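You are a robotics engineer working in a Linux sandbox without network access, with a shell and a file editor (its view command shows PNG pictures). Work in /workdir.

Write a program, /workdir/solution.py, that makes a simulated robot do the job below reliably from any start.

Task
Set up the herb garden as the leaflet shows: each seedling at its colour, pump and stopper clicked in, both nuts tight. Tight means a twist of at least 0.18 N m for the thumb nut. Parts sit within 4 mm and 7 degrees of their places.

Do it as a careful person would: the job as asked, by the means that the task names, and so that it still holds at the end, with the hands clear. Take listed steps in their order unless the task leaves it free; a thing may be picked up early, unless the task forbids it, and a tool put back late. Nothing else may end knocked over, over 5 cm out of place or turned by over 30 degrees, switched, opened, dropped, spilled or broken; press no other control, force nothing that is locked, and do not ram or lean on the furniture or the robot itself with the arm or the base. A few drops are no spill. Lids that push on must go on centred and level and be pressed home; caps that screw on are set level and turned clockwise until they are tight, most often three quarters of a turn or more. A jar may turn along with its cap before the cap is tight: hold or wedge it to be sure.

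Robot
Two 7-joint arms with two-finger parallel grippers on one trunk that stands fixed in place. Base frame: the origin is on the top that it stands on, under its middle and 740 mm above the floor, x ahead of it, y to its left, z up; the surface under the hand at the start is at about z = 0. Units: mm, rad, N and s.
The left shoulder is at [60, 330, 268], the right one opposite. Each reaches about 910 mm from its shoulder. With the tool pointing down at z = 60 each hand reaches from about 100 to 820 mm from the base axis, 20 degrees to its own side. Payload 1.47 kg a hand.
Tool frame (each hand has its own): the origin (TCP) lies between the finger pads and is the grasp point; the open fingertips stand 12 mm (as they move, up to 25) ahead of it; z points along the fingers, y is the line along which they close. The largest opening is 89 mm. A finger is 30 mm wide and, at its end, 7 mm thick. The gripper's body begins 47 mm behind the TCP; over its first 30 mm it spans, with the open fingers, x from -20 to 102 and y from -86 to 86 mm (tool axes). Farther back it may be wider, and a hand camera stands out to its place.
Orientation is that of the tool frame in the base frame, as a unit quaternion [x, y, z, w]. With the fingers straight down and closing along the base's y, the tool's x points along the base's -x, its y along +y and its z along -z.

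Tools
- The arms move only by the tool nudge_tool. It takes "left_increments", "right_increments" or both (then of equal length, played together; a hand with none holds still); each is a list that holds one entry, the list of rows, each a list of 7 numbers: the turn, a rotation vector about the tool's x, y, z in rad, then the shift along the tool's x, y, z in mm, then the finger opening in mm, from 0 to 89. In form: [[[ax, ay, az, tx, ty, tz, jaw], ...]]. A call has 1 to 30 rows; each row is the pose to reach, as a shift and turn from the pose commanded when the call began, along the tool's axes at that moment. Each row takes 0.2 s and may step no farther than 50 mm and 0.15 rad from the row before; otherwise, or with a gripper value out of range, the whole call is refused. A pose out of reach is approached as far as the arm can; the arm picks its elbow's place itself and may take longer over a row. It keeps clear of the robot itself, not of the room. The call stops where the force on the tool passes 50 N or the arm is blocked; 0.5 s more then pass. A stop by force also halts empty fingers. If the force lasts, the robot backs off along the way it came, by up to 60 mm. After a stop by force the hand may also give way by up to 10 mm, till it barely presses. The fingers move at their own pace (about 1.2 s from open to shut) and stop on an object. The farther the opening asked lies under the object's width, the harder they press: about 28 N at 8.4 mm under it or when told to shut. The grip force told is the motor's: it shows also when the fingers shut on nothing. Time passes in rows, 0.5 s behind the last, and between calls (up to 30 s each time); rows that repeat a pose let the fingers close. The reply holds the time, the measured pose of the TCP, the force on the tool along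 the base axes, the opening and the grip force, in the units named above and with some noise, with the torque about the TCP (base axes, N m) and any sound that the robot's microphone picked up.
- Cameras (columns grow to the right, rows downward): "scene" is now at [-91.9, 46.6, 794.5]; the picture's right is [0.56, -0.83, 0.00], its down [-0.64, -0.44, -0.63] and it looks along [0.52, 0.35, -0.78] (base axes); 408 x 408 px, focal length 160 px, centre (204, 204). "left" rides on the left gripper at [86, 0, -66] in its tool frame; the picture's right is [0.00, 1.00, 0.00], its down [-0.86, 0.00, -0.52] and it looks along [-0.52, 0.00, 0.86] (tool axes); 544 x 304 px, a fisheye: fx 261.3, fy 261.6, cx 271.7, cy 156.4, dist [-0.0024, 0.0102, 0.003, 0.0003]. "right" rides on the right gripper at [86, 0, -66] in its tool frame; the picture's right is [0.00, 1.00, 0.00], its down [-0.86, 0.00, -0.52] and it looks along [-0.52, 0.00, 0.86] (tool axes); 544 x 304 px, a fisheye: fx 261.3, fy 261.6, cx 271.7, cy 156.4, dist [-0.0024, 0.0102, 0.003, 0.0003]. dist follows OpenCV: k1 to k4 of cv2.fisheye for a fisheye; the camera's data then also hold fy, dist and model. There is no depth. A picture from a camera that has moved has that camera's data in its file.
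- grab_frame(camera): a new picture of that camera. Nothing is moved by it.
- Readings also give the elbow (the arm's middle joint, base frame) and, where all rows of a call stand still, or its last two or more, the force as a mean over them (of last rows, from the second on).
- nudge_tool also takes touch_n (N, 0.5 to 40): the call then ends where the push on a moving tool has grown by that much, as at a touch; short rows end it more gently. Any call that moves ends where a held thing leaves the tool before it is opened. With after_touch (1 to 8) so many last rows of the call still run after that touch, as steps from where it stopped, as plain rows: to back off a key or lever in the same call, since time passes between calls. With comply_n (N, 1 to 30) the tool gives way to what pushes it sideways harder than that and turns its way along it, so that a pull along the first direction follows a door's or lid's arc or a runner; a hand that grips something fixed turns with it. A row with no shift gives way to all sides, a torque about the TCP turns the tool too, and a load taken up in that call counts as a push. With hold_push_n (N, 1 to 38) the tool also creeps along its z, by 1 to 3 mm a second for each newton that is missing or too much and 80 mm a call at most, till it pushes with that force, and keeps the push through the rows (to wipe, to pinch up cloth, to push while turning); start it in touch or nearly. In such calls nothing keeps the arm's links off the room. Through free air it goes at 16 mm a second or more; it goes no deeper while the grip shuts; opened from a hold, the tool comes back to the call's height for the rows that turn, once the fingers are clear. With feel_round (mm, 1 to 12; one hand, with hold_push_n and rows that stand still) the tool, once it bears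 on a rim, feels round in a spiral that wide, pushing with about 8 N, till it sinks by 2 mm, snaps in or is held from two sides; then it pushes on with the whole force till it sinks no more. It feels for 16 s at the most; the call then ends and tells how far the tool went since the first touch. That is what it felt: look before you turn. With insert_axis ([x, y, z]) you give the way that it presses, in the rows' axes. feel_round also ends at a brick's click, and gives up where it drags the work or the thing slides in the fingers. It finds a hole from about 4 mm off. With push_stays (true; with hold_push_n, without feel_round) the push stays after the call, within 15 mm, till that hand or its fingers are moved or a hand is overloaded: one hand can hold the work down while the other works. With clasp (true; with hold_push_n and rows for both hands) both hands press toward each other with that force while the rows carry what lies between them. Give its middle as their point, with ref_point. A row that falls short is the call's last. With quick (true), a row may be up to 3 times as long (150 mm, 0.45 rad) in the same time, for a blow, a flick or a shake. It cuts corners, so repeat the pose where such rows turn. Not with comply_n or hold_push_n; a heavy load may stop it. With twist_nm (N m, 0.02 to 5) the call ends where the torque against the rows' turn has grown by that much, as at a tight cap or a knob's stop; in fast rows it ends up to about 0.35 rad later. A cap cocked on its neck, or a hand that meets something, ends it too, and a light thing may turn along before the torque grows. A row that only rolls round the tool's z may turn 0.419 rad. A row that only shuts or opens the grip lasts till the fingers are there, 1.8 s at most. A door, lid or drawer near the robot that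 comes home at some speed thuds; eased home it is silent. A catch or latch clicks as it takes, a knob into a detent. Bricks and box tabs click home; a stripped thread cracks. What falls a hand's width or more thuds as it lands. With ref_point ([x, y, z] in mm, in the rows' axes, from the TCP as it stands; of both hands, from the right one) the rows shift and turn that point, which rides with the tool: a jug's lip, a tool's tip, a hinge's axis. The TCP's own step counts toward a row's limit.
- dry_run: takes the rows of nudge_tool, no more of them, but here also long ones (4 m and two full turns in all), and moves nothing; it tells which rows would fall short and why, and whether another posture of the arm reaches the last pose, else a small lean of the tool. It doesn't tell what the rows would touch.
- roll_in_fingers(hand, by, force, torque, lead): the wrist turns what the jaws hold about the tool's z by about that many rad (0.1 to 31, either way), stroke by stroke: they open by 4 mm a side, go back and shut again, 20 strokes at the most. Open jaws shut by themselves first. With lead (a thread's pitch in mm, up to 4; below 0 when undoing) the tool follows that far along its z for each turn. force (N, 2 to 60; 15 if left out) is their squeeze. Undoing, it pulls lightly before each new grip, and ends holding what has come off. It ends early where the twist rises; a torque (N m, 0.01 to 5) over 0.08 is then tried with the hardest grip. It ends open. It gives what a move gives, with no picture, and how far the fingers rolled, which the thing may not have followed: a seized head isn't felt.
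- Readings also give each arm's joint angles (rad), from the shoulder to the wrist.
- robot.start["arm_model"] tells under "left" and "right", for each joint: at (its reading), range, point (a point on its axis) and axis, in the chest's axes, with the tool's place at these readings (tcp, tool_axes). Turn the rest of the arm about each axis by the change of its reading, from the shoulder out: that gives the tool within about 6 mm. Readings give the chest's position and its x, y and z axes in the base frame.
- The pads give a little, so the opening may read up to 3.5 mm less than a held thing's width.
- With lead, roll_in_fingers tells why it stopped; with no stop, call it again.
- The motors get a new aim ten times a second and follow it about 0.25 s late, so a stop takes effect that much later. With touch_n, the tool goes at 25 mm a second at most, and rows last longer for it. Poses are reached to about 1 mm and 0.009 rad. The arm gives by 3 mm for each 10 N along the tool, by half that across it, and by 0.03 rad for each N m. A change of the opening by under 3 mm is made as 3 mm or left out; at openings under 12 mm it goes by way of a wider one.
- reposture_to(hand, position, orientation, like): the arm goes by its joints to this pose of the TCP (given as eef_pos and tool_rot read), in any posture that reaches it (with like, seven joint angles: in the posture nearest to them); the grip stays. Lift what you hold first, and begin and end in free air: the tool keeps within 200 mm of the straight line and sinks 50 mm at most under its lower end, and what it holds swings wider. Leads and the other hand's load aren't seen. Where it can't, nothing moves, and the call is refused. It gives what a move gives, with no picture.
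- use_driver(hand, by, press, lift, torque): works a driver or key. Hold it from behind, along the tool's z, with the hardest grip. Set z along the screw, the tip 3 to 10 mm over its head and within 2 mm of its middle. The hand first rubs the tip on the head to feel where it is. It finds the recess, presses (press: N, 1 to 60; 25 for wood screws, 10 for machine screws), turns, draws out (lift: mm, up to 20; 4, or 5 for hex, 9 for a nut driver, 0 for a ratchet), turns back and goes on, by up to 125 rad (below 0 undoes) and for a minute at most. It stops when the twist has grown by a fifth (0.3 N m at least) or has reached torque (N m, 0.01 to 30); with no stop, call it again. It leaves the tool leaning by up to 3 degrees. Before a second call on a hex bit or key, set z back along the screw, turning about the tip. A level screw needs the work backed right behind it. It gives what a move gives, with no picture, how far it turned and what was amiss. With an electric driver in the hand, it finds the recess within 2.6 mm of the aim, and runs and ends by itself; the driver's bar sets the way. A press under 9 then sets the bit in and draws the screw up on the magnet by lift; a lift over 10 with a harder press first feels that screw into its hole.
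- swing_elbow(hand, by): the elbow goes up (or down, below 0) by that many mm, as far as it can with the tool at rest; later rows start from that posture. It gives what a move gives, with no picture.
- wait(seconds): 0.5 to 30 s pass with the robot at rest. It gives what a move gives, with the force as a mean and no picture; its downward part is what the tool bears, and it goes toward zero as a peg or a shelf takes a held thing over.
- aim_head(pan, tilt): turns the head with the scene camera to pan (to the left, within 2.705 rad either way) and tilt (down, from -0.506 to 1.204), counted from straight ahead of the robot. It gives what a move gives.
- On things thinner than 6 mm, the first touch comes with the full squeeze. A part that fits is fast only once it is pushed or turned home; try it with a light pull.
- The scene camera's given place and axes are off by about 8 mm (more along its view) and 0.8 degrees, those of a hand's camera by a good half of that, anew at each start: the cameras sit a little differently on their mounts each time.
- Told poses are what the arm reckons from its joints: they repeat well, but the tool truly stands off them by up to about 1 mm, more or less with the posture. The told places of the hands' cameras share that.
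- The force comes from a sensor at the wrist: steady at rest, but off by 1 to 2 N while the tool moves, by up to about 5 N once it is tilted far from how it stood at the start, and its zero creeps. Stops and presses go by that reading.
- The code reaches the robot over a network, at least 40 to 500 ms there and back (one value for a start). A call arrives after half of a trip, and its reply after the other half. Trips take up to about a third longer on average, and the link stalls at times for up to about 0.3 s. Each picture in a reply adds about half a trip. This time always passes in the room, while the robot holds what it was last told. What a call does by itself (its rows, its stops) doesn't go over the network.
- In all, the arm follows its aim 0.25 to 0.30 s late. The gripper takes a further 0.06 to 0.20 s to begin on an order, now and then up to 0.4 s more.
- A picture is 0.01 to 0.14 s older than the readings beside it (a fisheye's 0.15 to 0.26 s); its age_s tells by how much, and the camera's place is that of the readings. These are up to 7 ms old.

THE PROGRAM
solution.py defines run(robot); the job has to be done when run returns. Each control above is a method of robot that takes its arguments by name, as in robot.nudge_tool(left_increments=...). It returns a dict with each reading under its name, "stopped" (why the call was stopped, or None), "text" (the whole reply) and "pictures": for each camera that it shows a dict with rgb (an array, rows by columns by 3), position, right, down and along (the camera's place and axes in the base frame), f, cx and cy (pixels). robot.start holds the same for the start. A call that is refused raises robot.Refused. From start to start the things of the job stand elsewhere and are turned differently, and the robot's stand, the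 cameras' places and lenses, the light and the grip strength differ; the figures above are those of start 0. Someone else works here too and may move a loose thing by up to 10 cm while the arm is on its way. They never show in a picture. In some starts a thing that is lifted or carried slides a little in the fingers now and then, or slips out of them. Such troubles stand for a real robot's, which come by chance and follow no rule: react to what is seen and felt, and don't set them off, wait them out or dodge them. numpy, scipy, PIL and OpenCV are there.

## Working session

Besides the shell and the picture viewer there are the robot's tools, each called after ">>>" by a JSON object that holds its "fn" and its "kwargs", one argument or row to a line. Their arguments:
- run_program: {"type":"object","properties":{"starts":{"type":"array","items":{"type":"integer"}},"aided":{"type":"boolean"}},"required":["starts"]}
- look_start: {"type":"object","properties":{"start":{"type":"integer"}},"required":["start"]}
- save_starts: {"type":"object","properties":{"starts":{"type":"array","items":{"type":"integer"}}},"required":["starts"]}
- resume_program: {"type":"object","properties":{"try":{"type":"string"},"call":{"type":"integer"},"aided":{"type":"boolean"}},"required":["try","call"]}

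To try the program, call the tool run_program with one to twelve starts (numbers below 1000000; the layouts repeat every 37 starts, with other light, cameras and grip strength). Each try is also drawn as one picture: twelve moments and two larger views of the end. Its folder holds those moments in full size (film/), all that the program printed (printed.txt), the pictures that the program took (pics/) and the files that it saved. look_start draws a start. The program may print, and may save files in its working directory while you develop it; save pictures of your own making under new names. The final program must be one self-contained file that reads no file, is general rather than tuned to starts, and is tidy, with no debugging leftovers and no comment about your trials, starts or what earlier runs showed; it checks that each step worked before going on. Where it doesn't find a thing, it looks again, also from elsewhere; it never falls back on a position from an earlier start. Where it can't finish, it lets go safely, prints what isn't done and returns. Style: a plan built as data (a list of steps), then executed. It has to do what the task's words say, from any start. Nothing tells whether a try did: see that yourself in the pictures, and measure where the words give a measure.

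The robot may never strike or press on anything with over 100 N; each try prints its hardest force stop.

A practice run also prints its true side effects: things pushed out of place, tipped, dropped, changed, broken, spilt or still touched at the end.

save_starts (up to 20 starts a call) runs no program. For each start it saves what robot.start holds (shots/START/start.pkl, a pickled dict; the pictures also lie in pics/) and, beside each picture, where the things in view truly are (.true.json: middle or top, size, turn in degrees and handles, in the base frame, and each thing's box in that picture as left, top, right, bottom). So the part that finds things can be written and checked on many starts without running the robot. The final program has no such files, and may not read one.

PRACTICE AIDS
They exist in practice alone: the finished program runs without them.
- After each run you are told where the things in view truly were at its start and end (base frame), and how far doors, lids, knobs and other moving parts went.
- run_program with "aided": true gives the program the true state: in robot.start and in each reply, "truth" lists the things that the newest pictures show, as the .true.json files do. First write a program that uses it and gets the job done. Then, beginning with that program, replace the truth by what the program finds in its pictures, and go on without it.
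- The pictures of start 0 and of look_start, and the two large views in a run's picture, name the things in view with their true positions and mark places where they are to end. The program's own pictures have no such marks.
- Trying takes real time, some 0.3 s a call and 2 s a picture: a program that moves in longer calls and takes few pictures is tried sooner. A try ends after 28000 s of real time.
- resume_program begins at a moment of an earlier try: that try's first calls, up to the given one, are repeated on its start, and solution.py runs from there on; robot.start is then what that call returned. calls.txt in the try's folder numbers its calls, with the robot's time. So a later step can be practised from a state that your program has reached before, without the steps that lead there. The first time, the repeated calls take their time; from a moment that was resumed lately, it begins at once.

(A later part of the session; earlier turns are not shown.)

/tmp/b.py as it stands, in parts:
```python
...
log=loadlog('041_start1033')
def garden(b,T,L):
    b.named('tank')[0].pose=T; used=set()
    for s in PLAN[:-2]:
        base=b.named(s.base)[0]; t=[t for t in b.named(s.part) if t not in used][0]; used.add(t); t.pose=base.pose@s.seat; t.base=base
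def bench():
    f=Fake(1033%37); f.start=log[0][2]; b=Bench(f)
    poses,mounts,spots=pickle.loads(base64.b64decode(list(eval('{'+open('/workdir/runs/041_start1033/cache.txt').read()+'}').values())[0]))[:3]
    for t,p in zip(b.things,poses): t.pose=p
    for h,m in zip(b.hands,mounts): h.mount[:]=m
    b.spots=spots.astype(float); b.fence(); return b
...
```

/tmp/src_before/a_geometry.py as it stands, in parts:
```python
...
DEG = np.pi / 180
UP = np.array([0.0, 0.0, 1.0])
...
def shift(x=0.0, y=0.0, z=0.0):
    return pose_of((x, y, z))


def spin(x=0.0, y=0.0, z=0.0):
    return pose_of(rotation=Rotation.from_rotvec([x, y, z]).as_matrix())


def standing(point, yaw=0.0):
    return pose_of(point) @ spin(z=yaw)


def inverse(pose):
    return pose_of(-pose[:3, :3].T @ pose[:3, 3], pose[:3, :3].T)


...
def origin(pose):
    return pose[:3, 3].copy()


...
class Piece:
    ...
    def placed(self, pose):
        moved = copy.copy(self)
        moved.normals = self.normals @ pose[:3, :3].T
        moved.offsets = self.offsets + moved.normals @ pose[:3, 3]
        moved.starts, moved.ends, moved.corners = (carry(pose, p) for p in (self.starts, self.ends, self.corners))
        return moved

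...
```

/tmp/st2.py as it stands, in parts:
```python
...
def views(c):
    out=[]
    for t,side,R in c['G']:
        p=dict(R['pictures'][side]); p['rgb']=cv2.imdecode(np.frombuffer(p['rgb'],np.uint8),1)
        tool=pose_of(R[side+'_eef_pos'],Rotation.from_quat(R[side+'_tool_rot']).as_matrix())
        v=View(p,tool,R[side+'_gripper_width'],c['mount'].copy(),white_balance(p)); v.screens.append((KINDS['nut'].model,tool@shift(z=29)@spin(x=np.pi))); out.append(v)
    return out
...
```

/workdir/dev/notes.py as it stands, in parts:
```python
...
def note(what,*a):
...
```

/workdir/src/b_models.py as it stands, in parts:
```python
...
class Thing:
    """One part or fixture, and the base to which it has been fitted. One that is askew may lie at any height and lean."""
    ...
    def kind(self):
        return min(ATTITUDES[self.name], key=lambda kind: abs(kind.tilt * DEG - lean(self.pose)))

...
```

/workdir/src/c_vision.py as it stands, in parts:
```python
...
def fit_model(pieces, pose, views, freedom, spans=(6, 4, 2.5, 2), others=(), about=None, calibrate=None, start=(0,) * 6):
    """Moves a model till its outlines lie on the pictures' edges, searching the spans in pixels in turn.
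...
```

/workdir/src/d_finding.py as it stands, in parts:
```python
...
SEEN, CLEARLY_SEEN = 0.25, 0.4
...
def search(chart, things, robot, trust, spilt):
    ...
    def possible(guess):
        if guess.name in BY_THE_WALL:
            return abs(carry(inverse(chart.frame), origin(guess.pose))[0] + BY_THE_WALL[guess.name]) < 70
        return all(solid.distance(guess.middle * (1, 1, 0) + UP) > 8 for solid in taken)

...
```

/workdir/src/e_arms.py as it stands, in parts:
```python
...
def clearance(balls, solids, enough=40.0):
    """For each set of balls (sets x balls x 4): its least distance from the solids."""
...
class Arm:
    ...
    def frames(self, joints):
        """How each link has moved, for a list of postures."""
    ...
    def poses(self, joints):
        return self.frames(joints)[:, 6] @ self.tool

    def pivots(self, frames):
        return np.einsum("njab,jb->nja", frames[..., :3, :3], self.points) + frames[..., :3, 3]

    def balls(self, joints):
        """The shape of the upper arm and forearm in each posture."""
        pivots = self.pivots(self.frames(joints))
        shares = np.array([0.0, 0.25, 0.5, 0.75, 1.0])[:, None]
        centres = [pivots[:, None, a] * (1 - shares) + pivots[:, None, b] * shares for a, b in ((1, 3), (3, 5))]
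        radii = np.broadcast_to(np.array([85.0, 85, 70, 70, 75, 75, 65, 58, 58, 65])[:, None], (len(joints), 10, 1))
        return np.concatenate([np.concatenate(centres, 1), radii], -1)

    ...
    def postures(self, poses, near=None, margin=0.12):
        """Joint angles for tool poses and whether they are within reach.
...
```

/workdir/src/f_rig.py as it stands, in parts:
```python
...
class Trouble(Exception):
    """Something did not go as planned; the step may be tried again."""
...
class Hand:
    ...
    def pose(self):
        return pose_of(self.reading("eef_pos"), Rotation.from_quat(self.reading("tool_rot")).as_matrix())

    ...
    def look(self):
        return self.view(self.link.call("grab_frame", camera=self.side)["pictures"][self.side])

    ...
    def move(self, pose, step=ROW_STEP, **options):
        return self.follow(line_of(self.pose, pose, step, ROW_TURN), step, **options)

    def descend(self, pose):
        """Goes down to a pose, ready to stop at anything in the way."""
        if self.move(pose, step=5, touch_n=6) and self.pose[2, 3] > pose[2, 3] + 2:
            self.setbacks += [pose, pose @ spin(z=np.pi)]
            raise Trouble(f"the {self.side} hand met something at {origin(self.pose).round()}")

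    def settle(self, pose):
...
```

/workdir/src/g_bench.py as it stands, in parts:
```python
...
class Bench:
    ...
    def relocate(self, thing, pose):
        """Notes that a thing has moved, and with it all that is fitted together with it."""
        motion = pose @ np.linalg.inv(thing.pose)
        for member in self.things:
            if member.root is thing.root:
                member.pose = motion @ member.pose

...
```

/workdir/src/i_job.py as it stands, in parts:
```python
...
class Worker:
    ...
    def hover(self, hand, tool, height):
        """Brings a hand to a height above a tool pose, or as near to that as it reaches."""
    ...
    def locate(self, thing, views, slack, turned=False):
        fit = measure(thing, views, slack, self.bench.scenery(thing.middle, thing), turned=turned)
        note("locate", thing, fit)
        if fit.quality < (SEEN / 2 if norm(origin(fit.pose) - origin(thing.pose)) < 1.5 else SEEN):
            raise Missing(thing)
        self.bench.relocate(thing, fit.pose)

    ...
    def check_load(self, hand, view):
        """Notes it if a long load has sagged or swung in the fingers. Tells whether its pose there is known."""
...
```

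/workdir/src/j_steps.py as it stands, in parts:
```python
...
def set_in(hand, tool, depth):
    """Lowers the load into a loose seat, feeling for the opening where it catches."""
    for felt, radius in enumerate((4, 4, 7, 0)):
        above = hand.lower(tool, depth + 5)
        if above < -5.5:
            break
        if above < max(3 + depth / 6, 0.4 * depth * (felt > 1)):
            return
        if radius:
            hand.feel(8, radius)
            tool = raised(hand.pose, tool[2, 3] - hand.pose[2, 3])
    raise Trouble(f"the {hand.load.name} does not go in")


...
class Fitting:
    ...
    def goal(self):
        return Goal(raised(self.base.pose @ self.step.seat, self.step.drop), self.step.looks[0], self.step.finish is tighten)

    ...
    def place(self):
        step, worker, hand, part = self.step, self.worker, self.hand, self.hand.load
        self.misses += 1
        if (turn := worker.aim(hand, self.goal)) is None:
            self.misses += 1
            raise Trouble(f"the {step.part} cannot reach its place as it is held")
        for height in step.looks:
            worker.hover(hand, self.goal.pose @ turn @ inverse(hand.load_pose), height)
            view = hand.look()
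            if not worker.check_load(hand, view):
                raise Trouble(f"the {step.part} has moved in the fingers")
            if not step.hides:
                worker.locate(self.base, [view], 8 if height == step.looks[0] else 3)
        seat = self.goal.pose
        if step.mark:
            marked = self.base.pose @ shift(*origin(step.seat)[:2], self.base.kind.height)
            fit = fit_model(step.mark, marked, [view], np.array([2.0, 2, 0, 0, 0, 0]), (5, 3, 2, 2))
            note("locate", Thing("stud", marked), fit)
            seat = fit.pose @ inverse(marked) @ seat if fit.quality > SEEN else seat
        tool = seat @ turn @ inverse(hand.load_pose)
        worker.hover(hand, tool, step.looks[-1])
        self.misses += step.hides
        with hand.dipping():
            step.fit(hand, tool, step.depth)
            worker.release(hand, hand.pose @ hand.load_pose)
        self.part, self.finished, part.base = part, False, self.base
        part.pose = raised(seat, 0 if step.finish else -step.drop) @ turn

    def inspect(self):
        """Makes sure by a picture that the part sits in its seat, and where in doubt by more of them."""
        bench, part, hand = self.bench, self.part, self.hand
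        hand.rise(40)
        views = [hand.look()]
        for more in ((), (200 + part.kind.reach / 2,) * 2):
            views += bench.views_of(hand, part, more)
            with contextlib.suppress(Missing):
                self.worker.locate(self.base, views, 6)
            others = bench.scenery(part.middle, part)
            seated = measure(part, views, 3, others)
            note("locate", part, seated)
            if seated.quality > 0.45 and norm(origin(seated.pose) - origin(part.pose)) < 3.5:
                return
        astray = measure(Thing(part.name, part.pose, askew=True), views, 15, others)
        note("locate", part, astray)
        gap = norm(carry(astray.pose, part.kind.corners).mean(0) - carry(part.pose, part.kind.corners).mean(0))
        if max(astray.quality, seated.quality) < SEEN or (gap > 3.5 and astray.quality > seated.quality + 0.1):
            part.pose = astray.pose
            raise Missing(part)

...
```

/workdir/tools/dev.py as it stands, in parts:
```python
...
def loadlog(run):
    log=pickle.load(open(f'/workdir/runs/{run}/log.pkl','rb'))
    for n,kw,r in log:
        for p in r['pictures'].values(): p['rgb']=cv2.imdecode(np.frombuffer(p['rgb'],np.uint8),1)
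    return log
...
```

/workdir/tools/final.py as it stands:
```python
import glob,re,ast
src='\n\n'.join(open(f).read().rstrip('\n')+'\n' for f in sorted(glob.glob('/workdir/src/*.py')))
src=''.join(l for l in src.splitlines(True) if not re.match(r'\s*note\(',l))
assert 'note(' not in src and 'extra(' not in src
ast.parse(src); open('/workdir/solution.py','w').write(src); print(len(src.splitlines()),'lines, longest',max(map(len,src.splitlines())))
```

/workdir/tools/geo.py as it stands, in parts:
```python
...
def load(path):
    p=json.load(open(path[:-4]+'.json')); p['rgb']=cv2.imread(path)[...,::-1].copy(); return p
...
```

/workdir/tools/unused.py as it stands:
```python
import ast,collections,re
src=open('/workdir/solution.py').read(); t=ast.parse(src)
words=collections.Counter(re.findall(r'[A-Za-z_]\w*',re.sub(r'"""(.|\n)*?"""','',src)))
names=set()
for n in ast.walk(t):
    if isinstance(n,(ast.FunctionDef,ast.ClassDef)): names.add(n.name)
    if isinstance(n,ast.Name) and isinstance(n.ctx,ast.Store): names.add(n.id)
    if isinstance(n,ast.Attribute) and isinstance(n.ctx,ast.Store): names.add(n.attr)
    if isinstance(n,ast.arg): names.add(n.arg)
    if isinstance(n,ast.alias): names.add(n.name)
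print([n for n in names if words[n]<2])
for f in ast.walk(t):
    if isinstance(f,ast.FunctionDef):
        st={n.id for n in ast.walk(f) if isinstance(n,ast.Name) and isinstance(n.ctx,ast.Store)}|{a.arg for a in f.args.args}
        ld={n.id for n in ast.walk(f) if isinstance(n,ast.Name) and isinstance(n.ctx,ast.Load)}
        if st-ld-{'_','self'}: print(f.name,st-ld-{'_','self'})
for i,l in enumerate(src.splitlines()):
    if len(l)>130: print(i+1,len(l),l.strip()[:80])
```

```bash
cd /workdir; cat src/b_models.py | sed -n 1,278p
```

```text
# ---------------------------------------------------------------- the kit

SHADES = {
    "wood": [(124, 98, 73), (80, 62, 45), (165, 135, 105)],
    "white": [(195, 196, 192), (140, 140, 138)],
    "grey": [(72, 75, 79), (100, 101, 105)],
    "black": [(32, 30, 28), (16, 15, 14)],
    "green": [(63, 115, 68), (46, 62, 32), (75, 98, 56), (117, 149, 121)],
    "yellow": [(160, 134, 45), (104, 80, 24), (105, 80, 42)],
    "blue": [(47, 53, 75), (62, 66, 83), (125, 140, 187)],
    "purple": [(62, 40, 60), (153, 128, 185)],
    "red": [(145, 52, 43), (85, 35, 28)],
    "soil": [(34, 23, 14)],
}
TONES = {"shade": (120, 114, 107), "steel": (120, 120, 124), "mirror": (90, 76, 60), "pit": (10, 10, 10),
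         **{tone: shades[0] for tone, shades in SHADES.items()}}
LOOKS = {"white": ("white", "grey"), "shade": ("white", "grey"), "steel": ("white", "grey", "blue"), "pit": ("black",),
         "mirror": ("grey",), "grey": ("grey", "black", "blue"), "black": ("black", "grey"), "soil": ("soil", "black", "grey")}
WOOD = np.array(TONES["wood"], float)

HERBS = {"basil": "green", "thyme": "yellow", "mint": "blue", "sage": "purple"}
HOLES = {"basil": (-98.0, 2.0), "thyme": (-40.0, 2.0), "mint": (18.0, 2.0), "sage": (76.0, 2.0)}
RING_X, TANK_FLOOR, LEDGE, TANK_RIM = 120.0, 4.0, 60.0, 70.0
SOCKET_X, SOCKET_FLOOR, SOCKET_TOP = 164.0, 6.0, 60.0
DECK_LONG, DECK_WIDE = 290.0, 106.0
DECK_THICK, FIN_Y, FIN_THICK, FIN_TOP, STOPPER_X = 6.0, 41.6, 11.8, 24.0, 122.0
FLANGE, BASKET_RIM, BASKET_TOP, BASKET_FLOOR = 9.0, 40.0, 51.0, 3.0
POST_WIDE, POST_SHOULDER, POST_TOP = 16.0, 190.0, 218.0
LAMP_THICK, STUD_TOP, NUT_TOP, NUT_SEAT = 16.0, 12.0, 19.0, 14.0
ENDS = (-1, 1)


def white_block(xs, ys, height, corner=0.0):
    """A white block of which only the top's outline is reliable, as its sides lie in shade."""
    return [block(xs, ys, (height - 0.5, height), "white", corner),
            block(xs, ys, (0, height - 0.5), "shade", corner, drawn=False)]


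def tank_model():
    inside = around(294), around(108.4)
    pieces = []
    for piece in white_block(around(299.5), around(114.7), TANK_RIM, 7.5):
        pieces += [piece, block(*inside, (TANK_FLOOR, TANK_RIM), corner=5, hollow=True)]
    pieces += [block(*inside, (0, TANK_FLOOR + 0.1), "white", drawn=False),
               cone(21, (TANK_FLOOR, 12.2), "green", at=(RING_X, 0)),
               cone(17.85, (TANK_FLOOR, 12.2), "green", at=(RING_X, 0), hollow=True)]
    for end in ENDS:
        pieces += white_block((end * 150, end * 178), around(28), SOCKET_TOP)
    return pieces


def deck_model():
    plate = (0, DECK_THICK)
    pieces = [block(around(DECK_LONG), around(DECK_WIDE), plate, "grey"),
              cone(9.5, plate, "grey", at=(STOPPER_X, 0), hollow=True)]
    pieces += [cone(20, plate, "grey", at=hole, hollow=True) for hole in HOLES.values()]
    pieces += [block(around(139), np.add(FIN_Y, around(FIN_THICK)), (DECK_THICK, FIN_TOP), "grey")]
    return pieces + [block(np.add(HOLES[herb][0], around(46.3)), (-47.25, -29), (DECK_THICK, DECK_THICK + 0.2), tone)
                     for herb, tone in HERBS.items()]


def lamp_model():
    top = (LAMP_THICK, LAMP_THICK + 0.1)
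    return [*white_block(around(360), around(46), LAMP_THICK), block(around(259), around(22.75), top, "green"),
            *(cone(4, top, "black", at=(end * SOCKET_X, 0)) for end in ENDS)]


def seedling_model(tone):
    return [cone(16.9, (39.5, 64), tone, foot=15.8, band=True), cone(15.5, (0, 39.5), "soil", foot=11),
            cone(5, (68, 80), "green", drawn=False)]


def basket_model():
    """On the deck its glossy rim hardly shows, but its opening does."""
    return [cone(23.6, (BASKET_RIM, BASKET_TOP), "black"), cone(19.5, (0, BASKET_RIM), "black", foot=14),
            cone(18.2, (BASKET_TOP, BASKET_TOP + 0.1), "pit")]


def post_model():
    """Its sides mirror the table, so only its ends are gone by."""
    square, rim = (around(POST_WIDE), around(POST_WIDE)), POST_SHOULDER - 0.5
    return [block(*square, (rim, POST_SHOULDER), "steel"), cone(3, (POST_SHOULDER, POST_TOP), "steel"),
            block(*square, (172, rim), "mirror"), block(*square, (8, 172), "mirror", drawn=False),
            block(*square, (0, 8), "mirror")]


def lying_post_model():
    """The side that lies uppermost mirrors the light."""
    face, side = POST_WIDE / 2 - 0.5, (around(POST_WIDE), (0, POST_SHOULDER))
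    return [block((face, POST_WIDE / 2), *side, "steel"), cone(3, (POST_SHOULDER, POST_TOP), "mirror"),
            block((-POST_WIDE / 2, face), *side, "mirror", drawn=False)]


def stopper_model(tab):
    return [cone(13, (10, 12.2), "red"), tab, cone(9.6, (0, 10), "red", foot=7.3)]


def carton_model():
    outline = around(126), around(388)
    return [block(*outline, (0, 1), "white", drawn=False), block(*outline, (152, 153), "green", drawn=False),
            block(*outline, (0, 153), "green")]


def leaflet_model():
    slope = spin(y=-np.pi / 3)
    return [block((0, 297), around(420), (-1, 0), "white", pose=slope),
            *(block((x, x + 30), around(420), (-2, -1), "white", pose=slope, drawn=False) for x in (0, 130, 267))]


def tank_hull():
    walls = [block(around(300), (end * 54.2, end * 57.5), (0, TANK_RIM)) for end in ENDS]
    walls += [block((end * 147, end * 150), around(115), (0, TANK_RIM)) for end in ENDS]
    return walls + [block((end * 150, end * 178), around(28), (0, SOCKET_TOP)) for end in ENDS]


@dataclass(eq=False)
class Kind:
    """What a sort of part looks like, the room that it takes and how it is held.

    sides counts the turns about z that look alike; 0 stands for round. It is looked for on a support, with
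    some play in height and lean. The fingers close along its y on a width about y = across, with their tips
    at one of the heights holds and slides along x; to keep clear of a neighbour they may lean sideways by one
    of the rolls. A part that has tipped over by tilt degrees is a kind of its own, held at z = waist.
    """
    model: list
    hull: list
    count: int = 1
    sides: int = 0
    support: float = 0.0
    play: tuple = (0.0, 0.0)
    width: float = 0.0
    across: float = 0.0
    holds: tuple = ()
    slides: tuple = (0,)
    rolls: tuple = (0,)
    squeeze: float = 10.0
    tilt: float = 0.0
    waist: float = 0.0

    def __post_init__(self):
        self.corners = np.vstack([piece.corners for piece in self.hull])
        self.height = self.corners[:, 2].max()
        self.turns = np.array([spin(z=2 * np.pi * k / (self.sides or 24)) for k in range(self.sides or 24)])
        tipped = spin(y=-self.tilt * DEG) @ shift(z=-self.height / 2)
        self.rest = raised(tipped, -carry(tipped, self.corners)[:, 2].min())
        resting = carry(self.rest, self.corners)
        self.reach, self.top = norm(resting[:, :2]).max(), resting[:, 2].max()
        self.facets = 1 if self.tilt % 180 else self.sides

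    def headings(self, step):
        """Turns about the vertical that give all its different looks."""
        return np.arange(0, 2 * np.pi / self.facets, step) if self.facets else np.zeros(1)


KINDS = {
    "lamp": Kind(lamp_model(), [block(around(360), around(46), (0, LAMP_THICK))],
                 sides=2, support=12, play=(10, 0.15), width=46, holds=(2.5, 6, 9), slides=(0, -25, 25), rolls=(0, -0.12, 0.12)),
    "deck": Kind(deck_model(), [block(around(DECK_LONG), around(DECK_WIDE), (0, DECK_THICK)),
                                block(around(140), np.add(FIN_Y, around(FIN_THICK)), (0, FIN_TOP))],
                 sides=1, support=12, play=(10, 0.1), width=FIN_THICK, across=FIN_Y, holds=(8.5,),
                 slides=(0, -15, 15, -30, 30, -42, 42, -54, 54)),
    "tank": Kind(tank_model(), tank_hull(), sides=1),
    "carton": Kind(carton_model(), [block(around(140), around(410), (0, 160))], sides=2),
    "leaflet": Kind(leaflet_model(), [Piece([(-5, 0), (200, 0), (157, 266), (145, 266)], *around(434), pose=spin(x=np.pi / 2))],
                    sides=1),
    "stopper": Kind(stopper_model(block(around(22), around(7.7), (12.2, 24.8), "red")),
                    [cone(13, (0, 12)), block(around(21), around(8), (12, 26))], sides=2, width=8, holds=(13.5,)),
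    **{herb: Kind(seedling_model(tone), [cone(17, (0, 64.5), foot=13), cone(15, (64.5, 86))],
                  support=2, play=(1, 0), width=32.5, holds=(51.5,), squeeze=3) for herb, tone in reversed(HERBS.items())},
    "basket": Kind(basket_model(), [cone(23.6, (BASKET_RIM, BASKET_TOP)), cone(20, (0, BASKET_RIM), foot=14)],
                   count=4, width=47.2, holds=(41.5,), squeeze=4),
    "pump": Kind([cone(16.4, (0, 34.5), "black"), cone(4.75, (34.5, 45.3), "green")], [cone(16.6, (0, 35)), cone(5, (35, 46))],
                 width=33.6, holds=(18, 6)),
    "nut": Kind([cone(12.2, (NUT_TOP - 0.1, NUT_TOP), "green", crisp=True), cone(12.1, (1.5, NUT_TOP - 0.1), "green", foot=12.6)],
                [cone(14, (0, NUT_TOP))], count=2, width=27.5, holds=(4,)),
    "post": Kind(post_model(),
                 [block(around(POST_WIDE), around(POST_WIDE), (0, POST_SHOULDER)), cone(3, (POST_SHOULDER, POST_TOP))],
                 count=2, sides=4, support=6, width=POST_WIDE, holds=(158, 168)),
}


def toppled(name, tilt, waist, **changes):
    return replace(KINDS[name], tilt=tilt, waist=waist, support=0, play=(0, 0), holds=(2, 7), slides=(0, -5, -10), **changes)


LYING_TABS = {60: cone(8, (12.2, 24.8), "red", drawn=False), 124.5: block(around(7.7), around(22.5), (12.2, 24.8), "red")}
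TOPPLED = {
    "stopper": [toppled("stopper", tilt, 11, model=stopper_model(tab), hull=stopper_model(tab), width=26)
                for tilt, tab in LYING_TABS.items()],
    **{herb: [toppled(herb, 83, 48)] for herb in HERBS},
    "basket": [toppled("basket", 77, 44)],
    "pump": [toppled("pump", 90, 18)],
    "nut": [toppled("nut", 90, 11), toppled("nut", 180, 9)],
    "post": [toppled("post", 90, 125, model=lying_post_model(), hull=KINDS["post"].hull[:1])],
}
ATTITUDES = {name: [kind, *TOPPLED.get(name, [])] for name, kind in KINDS.items()}
STUD = [block((-16, 16), around(46), (-1, 0), "white", drawn=False), cone(4, (0, 0.1), "black"), cone(2.8, (0, STUD_TOP), "grey")]


@dataclass(eq=False)
class Thing:
    """One part or fixture, and the base to which it has been fitted. One that is askew may lie at any height and lean."""
    name: str
    pose: np.ndarray = None
    base: "Thing" = None
    askew: bool = False

    @property
    def root(self):
        return self.base.root if self.base else self

    @property
    def kind(self):
        return min(ATTITUDES[self.name], key=lambda kind: abs(kind.tilt * DEG - lean(self.pose)))

    @property
    def middle(self):
        return carry(self.pose, (0, 0, self.kind.height / 2))


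# ---------------------------------------------------------------- the gripper

CAMERA = pose_of((86, 0, -66)) @ spin(y=-0.5435) @ spin(z=np.pi / 2)


def finger_tips(opening):
    """How far the fingertips stand ahead of the TCP."""
    return 12 + 13 * np.sqrt(max(0.0, 1 - (opening / 89) ** 2))


def finger_pieces(opening):
    """The fingers as they hide things from the hand's own camera."""
    tip, inner = finger_tips(opening), opening / 2
    pieces = []
    for side in ENDS:
        pieces += [block((-16.5, 16.5), (side * (inner - 0.5), side * (inner + 8.5)), (tip - 22, tip + 1)),
                   block((-17, 17), (side * (inner - 0.5), side * (inner + 14)), (tip - 64, tip - 18)),
                   block((-17, 17), (side * (inner - 2), side * (inner + 24)), (tip - 70, tip - 34))]
    return pieces


OPEN_FINGERS = [block(around(28.5), (side * 44.5, side * 51.3), zs, tone) for side in ENDS
                for zs, tone in (((-7, 11.3), "black"), ((-40, -7), None))]


def shell(xs, ys, zs, spacing, radius=0.0):
    """Balls on the surface of a box."""
    axes = [np.linspace(low, high, int(np.ceil(abs(high - low) / spacing)) + 1) for low, high in (xs, ys, zs)]
    grid = np.stack(np.meshgrid(*axes, [radius], indexing="ij"), -1)[..., 0, :]
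    outer = np.ones(grid.shape[:3], bool)
    outer[1:-1, 1:-1, 1:-1] = False
    return grid[outer]


def rod(start, end, radius, count):
    return np.c_[np.linspace(start, end, count), np.full(count, radius)]


@functools.cache
def gripper_balls(opening):
    """The gripper's shape as rows of x, y, z and radius in the tool frame."""
    tip, inner = finger_tips(opening), opening / 2
    knuckle = (0, 44 + 0.385 * opening, tip - 67 - 0.145 * opening)
    half = np.vstack([shell(around(30), (inner, inner + 7.3), (tip - 20, tip), 8),
                      shell(around(30), (inner + 4, inner + 13), (tip - 46, tip - 28), 15),
                      rod((0, inner + 11, tip - 47), knuckle, 9, 5), rod(knuckle, (0, 45, -82), 9, 3)])
    return np.vstack([half, half * (1, -1, 1, 1),
                      shell((-23, 31), around(104), (-75, -47), 15), shell((-34, 36), around(100), (-150, -92), 20, 4),
                      shell((-58, -33), around(32), (-119, -82), 13, 4), shell((80, 111), around(28), (-96, -65), 15, 4),
                      rod((38, 0, -120), (85, 0, -88), 9, 4), rod((0, 0, -170), (0, 0, -250), 46, 3)])


@functools.cache
def part_balls(kind):
    """Points on the edges of a part's hull, for checking its way while it is carried."""
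    points = [np.linspace(a, b, int(norm(b - a) / 25) + 2) for piece in kind.hull
              for a, b in zip(piece.starts, piece.ends) if piece.count == 4 or norm(b - a) > 9]
    return np.pad(np.vstack(points), ((0, 0), (0, 1)))
```

```bash
cd /workdir; cat > /tmp/c.py <<'E'
import sys; sys.argv.append('x')
exec(open('/tmp/b.py').read())
b=bench(); garden(b,standing((393,342,0),-53*DEG),None); h=b.hands[0]
for i in (821,822,823,824,825):
    R=log[i][2]
    if 'left_joint angles' not in R: continue
    J=np.array(R['left_joint angles']); B=h.arm.balls(J[None])[0]
    print(i,log[i][0],J,R['left_elbow'],R['left_eef_pos'],R.get('stopped'))
print(B.round())
print(h.arm.poses(J[None])[0].round(2))
print(h.arm.pivots(h.arm.frames(J[None]))[0].round())
for t in b.things:
    d=np.array([clearance(B[None,j:j+1],[p.placed(t.pose) for p in t.kind.hull],200)[0] for j in range(len(B))])
    print(t.name,origin(t.pose).round(),d.argmin(),d.min().round(1))
P=h.arm.poses(J[None]); j,r=h.arm.postures(P); print(j,r); print(h.arm.pivots(h.arm.frames(j))[0].round())
E
python3 /tmp/c.py
```

```text
821 nudge_tool [ 2.85 -1.   -2.12  2.58  0.18 -1.11 -0.92] [324.0, 362.9, 402.1] [462.9, -0.2, 75.9] None
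823 nudge_tool [ 2.84 -1.   -2.12  2.58  0.17 -1.1  -0.93] [323.0, 364.9, 402.1] [463.9, 0.3, 75.9] None
824 nudge_tool [ 2.93 -1.03 -2.25  2.54  0.07 -1.14 -0.86] [330.9, 345.9, 389.9] [468.7, -0.0, 51.8] stopped in row 9 (left hand): the arm was blocked (forearm on something outside); the commanded pose is now the measured one
825 nudge_tool [ 2.86 -0.99 -2.15  2.57  0.14 -1.11 -0.91] [323.2, 360.9, 403.1] [468.5, 0.5, 75.6] None
[[ 60. 330. 268.  85.]
 [126. 338. 302.  85.]
 [192. 345. 336.  70.]
 [258. 353. 369.  70.]
 [323. 361. 403.  75.]
 [323. 361. 403.  75.]
 [306. 301. 341.  65.]
 [289. 242. 279.  58.]
 [272. 182. 216.  58.]
 [255. 123. 154.  65.]]
[[  0.34  -0.7    0.63 468.43]
 [ -0.35  -0.72  -0.6    0.62]
 [  0.87  -0.01  -0.49  75.71]
 [  0.     0.     0.     1.  ]]
[[ 60. 330. 268.]
 [ 60. 330. 268.]
 [296. 398. 427.]
 [323. 361. 403.]
 [255. 123. 154.]
 [255. 123. 154.]
 [374.  91. 149.]]
lamp [393. 342. 196.] 7 62
deck [393. 342.  60.] 8 92
tank [393. 342.   0.] 8 88
carton [ 183. -537.    0.] 0 200
leaflet [497.  -6.   0.] 0 200
stopper [466. 245.  57.] 8 130
sage [440. 283.  29.] 7 105
mint [405. 329.  29.] 7 105
thyme [371. 375.  29.] 7 105
basil [336. 421.  29.] 7 112
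basket [336. 421.  26.] 1 139
basket [371. 375.  26.] 8 112
basket [405. 329.  26.] 8 96
basket [440. 283.  26.] 8 93
pump [465. 246.   4.] 8 127
nut [248. -32.   0.] 9 74
nut [ 260. -118.    0.] 9 157
post [294. 473.   6.] 3 75
post [492. 211.   6.] 7 80
[[ 0.6   0.62  0.    2.57 -0.16 -1.11 -0.02]] [ True]
[[ 60. 330. 268.]
 [ 60. 330. 268.]
 [201. 233. 506.]
 [236. 209. 475.]
 [285. 175. 129.]
 [285. 175. 129.]
 [374.  91. 149.]]
```

View /workdir/runs/041_start1033/film/10_1980s.png

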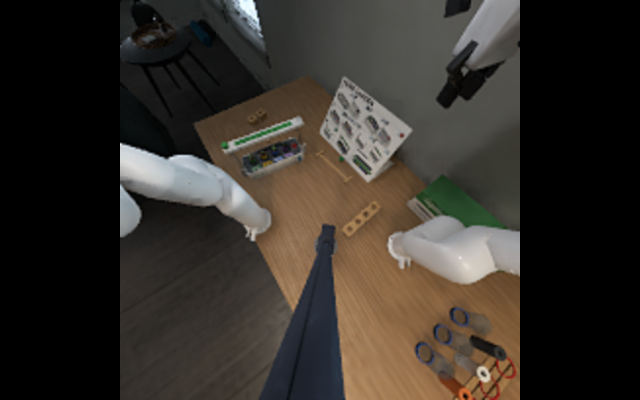

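```bash
cd /workdir; cat > /tmp/c.py <<'E'
exec(open('/workdir/tools/dev.py').read())
import glob,os
log=loadlog('041_start1033')
for i in range(804,830):
    n,a,R=log[i][:3]
    if isinstance(R,dict) and 'left_joint angles' in R: print(i,n,a.get('hand',list(a)[0] if a else ''),np.round(R['left_joint angles'],2),np.round(R['left_eef_pos']),np.round(a.get('like',[]),2))
    else: print(i,n,str(R)[:200])
for f in sorted(glob.glob('/workdir/runs/*/log.pkl'))[-40:]:
    r=f.split('/')[-2]
    try: log=loadlog(r)
    except Exception as e: print(r,e); continue
    bad=[(i,s,round(R[s+'_joint angles'][2],1),round(R[s+'_eef_pos'][2])) for i,(n,a,R,*_) in enumerate(log) if isinstance(R,dict) for s in('left','right') if s+'_joint angles' in R and abs(R[s+'_joint angles'][2])>1.0]
    print(r,len(log),len(bad),bad[:2],min([b[3] for b in bad],default=None))
E
timeout 500 python3 /tmp/c.py
```

```text
804 reposture_to left [-2.54 -0.99 -0.04  2.23 -0.03  1.9   0.06] [-80. 409. 410.] [-2.63 -0.99  0.    2.23  0.    1.9  -0.01]
805 reposture_to left [-1.73 -0.98 -0.02  2.23 -0.02  1.9  -0.06] [ 25. 486. 410.] [-1.79 -0.99  0.    2.23  0.    1.9  -0.11]
806 reposture_to left [-0.93 -0.99 -0.    2.23 -0.01  1.9  -0.2 ] [152. 461. 410.] [-0.95 -0.99  0.    2.23  0.    1.9  -0.21]
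807 reposture_to left [-0.11 -0.98 -0.    2.23 -0.    1.9  -0.3 ] [218. 349. 410.] [-0.12 -0.99  0.    2.23  0.    1.9  -0.31]
808 reposture_to left [ 0.71 -0.98  0.    2.23  0.    1.9  -0.42] [179. 224. 410.] [ 0.72 -0.99  0.    2.23  0.    1.9  -0.42]
809 reposture_to left [ 0.73 -0.7  -0.    2.32  0.19  1.01 -0.41] [326.  52. 413.] [ 0.72 -0.71  0.    2.33  0.2   1.   -0.42]
810 reposture_to left [ 0.72 -0.43 -0.01  2.43  0.36  0.11 -0.39] [462.   1. 422.] [ 0.72 -0.43  0.    2.42  0.39  0.11 -0.42]
811 nudge_tool left_increments [ 2.86 -0.54 -2.14  2.67  0.14 -0.9  -0.54] [464.   1. 146.] []
812 grab_frame {'stopped': None, 'text': 'taken', 'taken': '', 'pictures': {'left': {'position': array([453.6,  11.1, 253.6]), 'right': array([-0.7 , -0.72,  0.  ]), 'down': array([-0.63,  0.61, -0.49]), 'along': ar
813 nudge_tool left_increments [ 2.9  -0.94 -2.18  2.58  0.15 -1.1  -0.83] [464.  -1.  76.] []
814 grab_frame {'stopped': None, 'text': 'taken', 'taken': '', 'pictures': {'left': {'position': array([453.8,   8.8, 183.9]), 'right': array([-0.69, -0.72, -0.  ]), 'down': array([-0.63,  0.61, -0.48]), 'along': ar
815 nudge_tool left_increments [ 2.89 -0.93 -2.18  2.59  0.15 -1.09 -0.83] [464.   1.  76.] []
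816 nudge_tool left_increments [ 2.96 -1.02 -2.3   2.53  0.05 -1.14 -0.82] [469.   1.  46.] []
817 nudge_tool left_increments [ 2.84 -1.01 -2.13  2.57  0.16 -1.1  -0.94] [470.   1.  76.] []
818 nudge_tool left_increments [ 2.84 -1.01 -2.13  2.57  0.16 -1.1  -0.94] [470.   1.  76.] []
819 nudge_tool left_increments [ 2.7  -0.75 -1.89  2.65  0.35 -0.94 -0.87] [464.   0. 146.] []
820 grab_frame {'stopped': None, 'text': 'taken', 'taken': '', 'pictures': {'left': {'position': array([454.3,   9.2, 253.8]), 'right': array([-0.7 , -0.72, -0.  ]), 'down': array([-0.63,  0.61, -0.48]), 'along': ar
821 nudge_tool left_increments [ 2.85 -1.   -2.12  2.58  0.18 -1.11 -0.92] [463.  -0.  76.] []
822 grab_frame {'stopped': None, 'text': 'taken', 'taken': '', 'pictures': {'left': {'position': array([453. ,   9.9, 183.6]), 'right': array([-0.69, -0.72,  0.  ]), 'down': array([-0.63,  0.6 , -0.48]), 'along': ar
823 nudge_tool left_increments [ 2.84 -1.   -2.12  2.58  0.17 -1.1  -0.92] [464.   0.  76.] []
824 nudge_tool left_increments [ 2.93 -1.03 -2.26  2.54  0.07 -1.14 -0.86] [469.  -0.  52.] []
825 nudge_tool left_increments [ 2.86 -1.   -2.15  2.57  0.14 -1.11 -0.91] [468.   0.  76.] []
826 nudge_tool left_increments [ 2.86 -1.   -2.15  2.57  0.14 -1.11 -0.91] [468.   0.  76.] []
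827 nudge_tool left_increments [ 2.7  -0.73 -1.91  2.65  0.34 -0.93 -0.84] [464.  -0. 147.] []
828 grab_frame {'stopped': None, 'text': 'taken', 'taken': '', 'pictures': {'left': {'position': array([454.7,   9.5, 254.2]), 'right': array([-0.7 , -0.72,  0.  ]), 'down': array([-0.63,  0.61, -0.48]), 'along': ar
829 nudge_tool left_increments [ 2.85 -0.99 -2.13  2.58  0.17 -1.09 -0.91] [464.   1.  76.] []
026_start19 693 0 [] None
026_start2 645 0 [] None
027_start16 567 0 [] None
027_start20 661 0 [] None
027_start21 681 0 [] None
027_start22 679 1 [(635, 'left', -1.0, 240)] 240
027_start23 1373 2 [(0, 'right', -1.5, 284), (1, 'right', -1.1, 397)] 284
027_start24 659 0 [] None
029_start25 800 0 [] None
029_start26 777 1 [(0, 'left', -1.0, 261)] 261
029_start27 984 0 [] None
029_start28 685 0 [] None
029_start29 772 0 [] None
029_start30 730 0 [] None
030_start21 623 0 [] None
030_start23 814 7 [(0, 'right', -1.5, 284), (1, 'right', -1.5, 284)] 284
030_start27 181 0 [] None
030_start31 805 0 [] None
030_start32 1102 0 [] None
030_start33 899 0 [] None
032_start1 734 0 [] None
032_start23 753 10 [(0, 'right', -1.5, 284), (1, 'right', -1.5, 284)] 284
032_start27 854 0 [] None
032_start34 635 0 [] None
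032_start35 2000 0 [] None
032_start36 786 0 [] None
033_start35 683 0 [] None
033_start41 711 0 [] None
033_start45 1035 0 [] None
033_start46 792 0 [] None
033_start50 694 4 [(650, 'left', -1.2, 242), (651, 'left', -1.1, 291)] 242
033_start80 765 0 [] None
034_start44 730 0 [] None
034_start54 627 0 [] None
034_start74 620 0 [] None
034_start78 712 0 [] None
034_start83 733 0 [] None
034_start87 672 0 [] None
041_start1032 772 0 [] None
041_start1033 900 60 [(811, 'left', -2.1, 146), (813, 'left', -2.2, 76)] 46
```

```bash
cd /workdir; python3 - <<'E'
import pickle
cases=pickle.load(open('/workdir/surveys/studs.pk','rb'))
f=lambda l: float(l.split('off[')[1].split(']')[0].split()[2])
print(sorted(f(c['low'][-1]) for c in cases if c['low']))
print([(c['run'],[f(l) for l in c['low']]) for c in cases if len(c['low'])>1])
E
grep -n "def fit_model" -A48 src/c_vision.py | cut -c1-170
```

```text
[-1.9, -1.9, -1.6, -1.1, -1.0, -1.0, -0.9, -0.8, -0.7, -0.6, -0.6, -0.4, -0.4, -0.4, -0.3, -0.3, -0.3, -0.3, -0.3, -0.3, -0.3, -0.3, -0.3, -0.3, -0.2, -0.2, -0.2, -0.2, -0.2, -0.2, -0.2, -0.2, -0.2, -0.2, -0.2, -0.2, -0.2, -0.2, -0.1, -0.1, -0.1, -0.1, -0.1, -0.1, -0.1, -0.1, -0.1, -0.1, -0.1, -0.1, -0.1, -0.1, -0.1, -0.0, -0.0, -0.0, -0.0, -0.0, -0.0, -0.0, -0.0, -0.0, -0.0, -0.0, -0.0, -0.0, -0.0, -0.0, 0.0, 0.1, 0.1, 0.1, 0.1, 0.1, 0.1, 0.1, 0.1, 0.1, 0.1, 0.1, 0.1, 0.1, 0.2, 0.2, 0.2, 0.2, 0.2, 0.3, 0.3, 0.4, 0.4, 0.4, 0.5, 2.8]
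[('022_start15', [7.8, -0.1]), ('024_start11', [8.0, -0.2]), ('025_start12', [7.7, -1.0]), ('026_start0', [7.5, -0.4]), ('026_start10', [8.5, 8.1, -0.7]), ('029_start26', [7.8, -1.1]), ('030_start32', [8.0, -0.1]), ('030_start33', [5.3, -0.9]), ('032_start1', [8.0, 7.9, 8.1, -0.2]), ('033_start45', [6.1, -1.9]), ('033_start45', [6.0, -1.9]), ('033_start80', [7.8, 7.8, -0.0]), ('034_start74', [7.9, -0.1]), ('041_start1033', [8.0, 2.8])]
240:def fit_model(pieces, pose, views, freedom, spans=(6, 4, 2.5, 2), others=(), about=None, calibrate=None, start=(0,) * 6):
241-    """Moves a model till its outlines lie on the pictures' edges, searching the spans in pixels in turn.
242-
243-    freedom is how far it may be off along and about the axes of the frame about (0: not at all).
244-    It begins at the step start from its pose, and goes back from there in what the pictures leave open.
245-    With calibrate, likewise for the camera, the views' common mount is corrected too.
246-    """
247-    prior = np.concatenate([freedom, np.zeros(6) if calibrate is None else calibrate])
248-    free = np.flatnonzero(prior)
249-    state = np.concatenate([start, views[0].mount])
250-    about = pose if about is None else about
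251-    offset = inverse(about) @ pose
252-    for span in spans:
253-        pose = displaced(about, state) @ offset
254-        matches = []
255-        for view in views:
256-            edges = visible_edges(pieces, pose, view, others)
257-            if len(edges.points):
258-                matches.append((view, edges.points, *find_edges(view, edges, pose, span)))
259-        if sum(len(match[1]) for match in matches) < 8:
260-            return Fit(pose, 0.0, 0, state[:6])
261-        trust = np.concatenate([match[4] for match in matches])
262-
263-        def misses(values):
264-            moved = displaced(about, values) @ offset
265-            return np.concatenate([
266-                np.sum((view.project(carry(moved, points), None if calibrate is None else displaced(view.told, values[6:]))
267-                        - found) * normals, 1) for view, points, found, normals, _ in matches])
268-
269-        miss = misses(state)
270-        slopes = np.stack([(misses(state + np.eye(12)[k] * prior[k] * 0.01) - miss) * 100 for k in free], 1)
271-        step = np.zeros(len(free))
272-        for width in np.geomspace(span, max(span / 4, 0.6), 6):
273-            weight = trust / (1 + ((miss + slopes @ step) / width) ** 2) ** 2
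274-            information = slopes.T @ (slopes * weight[:, None]) + np.eye(len(free))
275-            step = -np.linalg.solve(information, slopes.T @ (weight * miss) + state[free] / prior[free])
276-        state[free] += step * prior[free]
277-        miss = miss + slopes @ step
278-        if calibrate is not None:
279-            views[0].mount[:] = state[6:]
280-    return Fit(displaced(about, state) @ offset, float(np.mean(trust * np.exp(-0.5 * miss ** 2))), len(miss), state[:6])
```

```bash
cd /workdir; python3 - <<'E'
import sys; sys.path.insert(0,'/workdir/tools'); from sub import sub
sub('j_steps.py','''        if above < -5.5:
            break
        if above < max(3 + depth / 6, 0.4 * depth * (felt > 1)):
''','''        if above < -min(5.5, 0.4 * depth):
            break
        if above < min(max(3 + depth / 6, 0.4 * depth * (felt > 1)), depth - 6.5):
''')
sub('j_steps.py','''        for height in step.looks:
            worker.hover(hand, self.goal.pose @ turn @ inverse(hand.load_pose), height)
            view = hand.look()
            if not worker.check_load(hand, view):
                raise Trouble(f"the {step.part} has moved in the fingers")
            if not step.hides:
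                worker.locate(self.base, [view], 8 if height == step.looks[0] else 3)
        seat = self.goal.pose
        if step.mark:
            marked = self.base.pose @ shift(*origin(step.seat)[:2], self.base.kind.height)
            fit = fit_model(step.mark, marked, [view], np.array([2.0, 2, 0, 0, 0, 0]), (5, 3, 2, 2))
            note("locate", Thing("stud", marked), fit)
            seat = fit.pose @ inverse(marked) @ seat if fit.quality > SEEN else seat
        tool = seat @ turn @ inverse(hand.load_pose)
''','''        views = []
        for height, slack in zip(step.looks, (8, 3)):
            worker.hover(hand, self.goal.pose @ turn @ inverse(hand.load_pose), height)
            views.append(hand.look())
            if not worker.check_load(hand, views[-1]):
                raise Trouble(f"the {step.part} has moved in the fingers")
            if not step.hides:
                worker.locate(self.base, views[-1:], slack)
        if step.mark:
            self.find_mark(views)
        seat = self.goal.pose
        tool = seat @ turn @ inverse(hand.load_pose)
''')
sub('j_steps.py','''    def inspect(self):
''','''    def find_mark(self, views):
        """Corrects the base's place by the mark of the seat itself, as the load hides much of the base."""
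        marked = self.base.pose @ shift(*origin(self.step.seat)[:2], self.base.kind.height)
        fits = [fit_model(self.step.mark, marked, views, np.array([7.0, 7, 0, 0, 0, 0]), (4, 3, 2, 2), start=(x, y, 0, 0, 0, 0))
                for x, y in itertools.product((-6, -3, 0, 3, 6), repeat=2)]
        fit = max(fits, key=lambda fit: fit.quality)
        note("locate", Thing("stud", marked), fit)
        if fit.quality > CLEARLY_SEEN:
            self.bench.relocate(self.base, fit.pose @ inverse(marked) @ self.base.pose)

    def inspect(self):
''')
sub('f_rig.py','''        """Goes down to a pose, ready to stop at anything in the way."""
        if self.move(pose, step=5, touch_n=6) and self.pose[2, 3] > pose[2, 3] + 2:
            self.setbacks += [pose, pose @ spin(z=np.pi)]
            raise Trouble(f"the {self.side} hand met something at {origin(self.pose).round()}")
''','''        """Goes down to a pose, ready to stop at anything in the way. A pose that it fails to reach is shunned from then on."""
        try:
            if self.move(pose, step=5, touch_n=6) and self.pose[2, 3] > pose[2, 3] + 2:
                raise Trouble(f"the {self.side} hand met something at {origin(self.pose).round()}")
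        except Trouble:
            self.setbacks += [pose, pose @ spin(z=np.pi)]
            raise
''')
sub('d_finding.py','''(1, 1, 0) + UP) > 8 for solid in taken)''','''(1, 1, 0) + UP) > (3 if spilt else 8) for solid in taken)''')
E
grep -n "stud\|STUD" tools/fake.py dev/*.py | head; cat tools/t.py | head -40; (python3 tools/t.py 34 35 > /tmp/t1.txt 2>&1 &  python3 tools/t.py 0 1 > /tmp/t2.txt 2>&1; wait); tail -n 8 /tmp/t1.txt /tmp/t2.txt; nproc
```

```text
dev/notes.py:13:    if what in('locate','load') and 'truth' in L.readings and (what=='load' or a[0].name!='stud'):
exec(open('/workdir/tools/dev.py').read()); exec(open('/workdir/tools/fake.py').read())
os.chdir('/tmp'); exec(open('/workdir/dev/notes.py').read()); import time,traceback
Hand.look=lambda s:type('V',(),{'screens':[0],'mount':s.mount,'tool':s.pose})()
measure=lambda thing,*a,**k:Fit(thing.pose,1,1,np.zeros(6)); fit_model=lambda m,p,*a,**k:Fit(p,1,1,np.zeros(6)); Hand.holds=lambda s,k:True; sweep=lambda m,p,*a,**k:p
measure_held=lambda k,p,*a:(Fit(p,1,1,np.zeros(6)),)*2
right_way_round=lambda t,v:t.pose
Hand.lower=lambda s,p,st,e=0:(s.move(p),0)[1]
for k in map(int,sys.argv[1:]):
    b=cached_bench(k); t0=time.time()
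    Fake.roll_in_fingers=lambda s,**k:s.reply(stopped='the twist rose to the torque')
    _r=Fake.reply; Fake.reply=lambda s,**k:_r(s,heard='snap',**k)
    w=Worker(b)
    for step in PLAN:
        t=time.time(); f=Fitting(w,step); persist(f.attempt,f.recover)
    w.stand_down(); print(k,'calls',b.link.calls,b.link.readings['time_s'],'cpu',round(time.time()-t0),flush=True)
==> /tmp/t1.txt <==
34 calls 4 707.4 cpu 81
35 calls 3 683.0 cpu 46

==> /tmp/t2.txt <==
0 calls 3 663.4 cpu 42
1 calls 10 1010.4 cpu 118
2
```

```bash
cd /workdir; python3 tools/final.py; python3 tools/unused.py; cp solution.py tools/solution_042.py; rm -rf old_caches/src_042; cp -r src old_caches/src_042; wc -l solution.py; grep -n "note(" solution.py | head; awk 'length>130' solution.py | wc -l
```

```text
2332 lines, longest 130
['numpy', '__post_init__']
claim {'claimed'}
2332 solution.py
0
```

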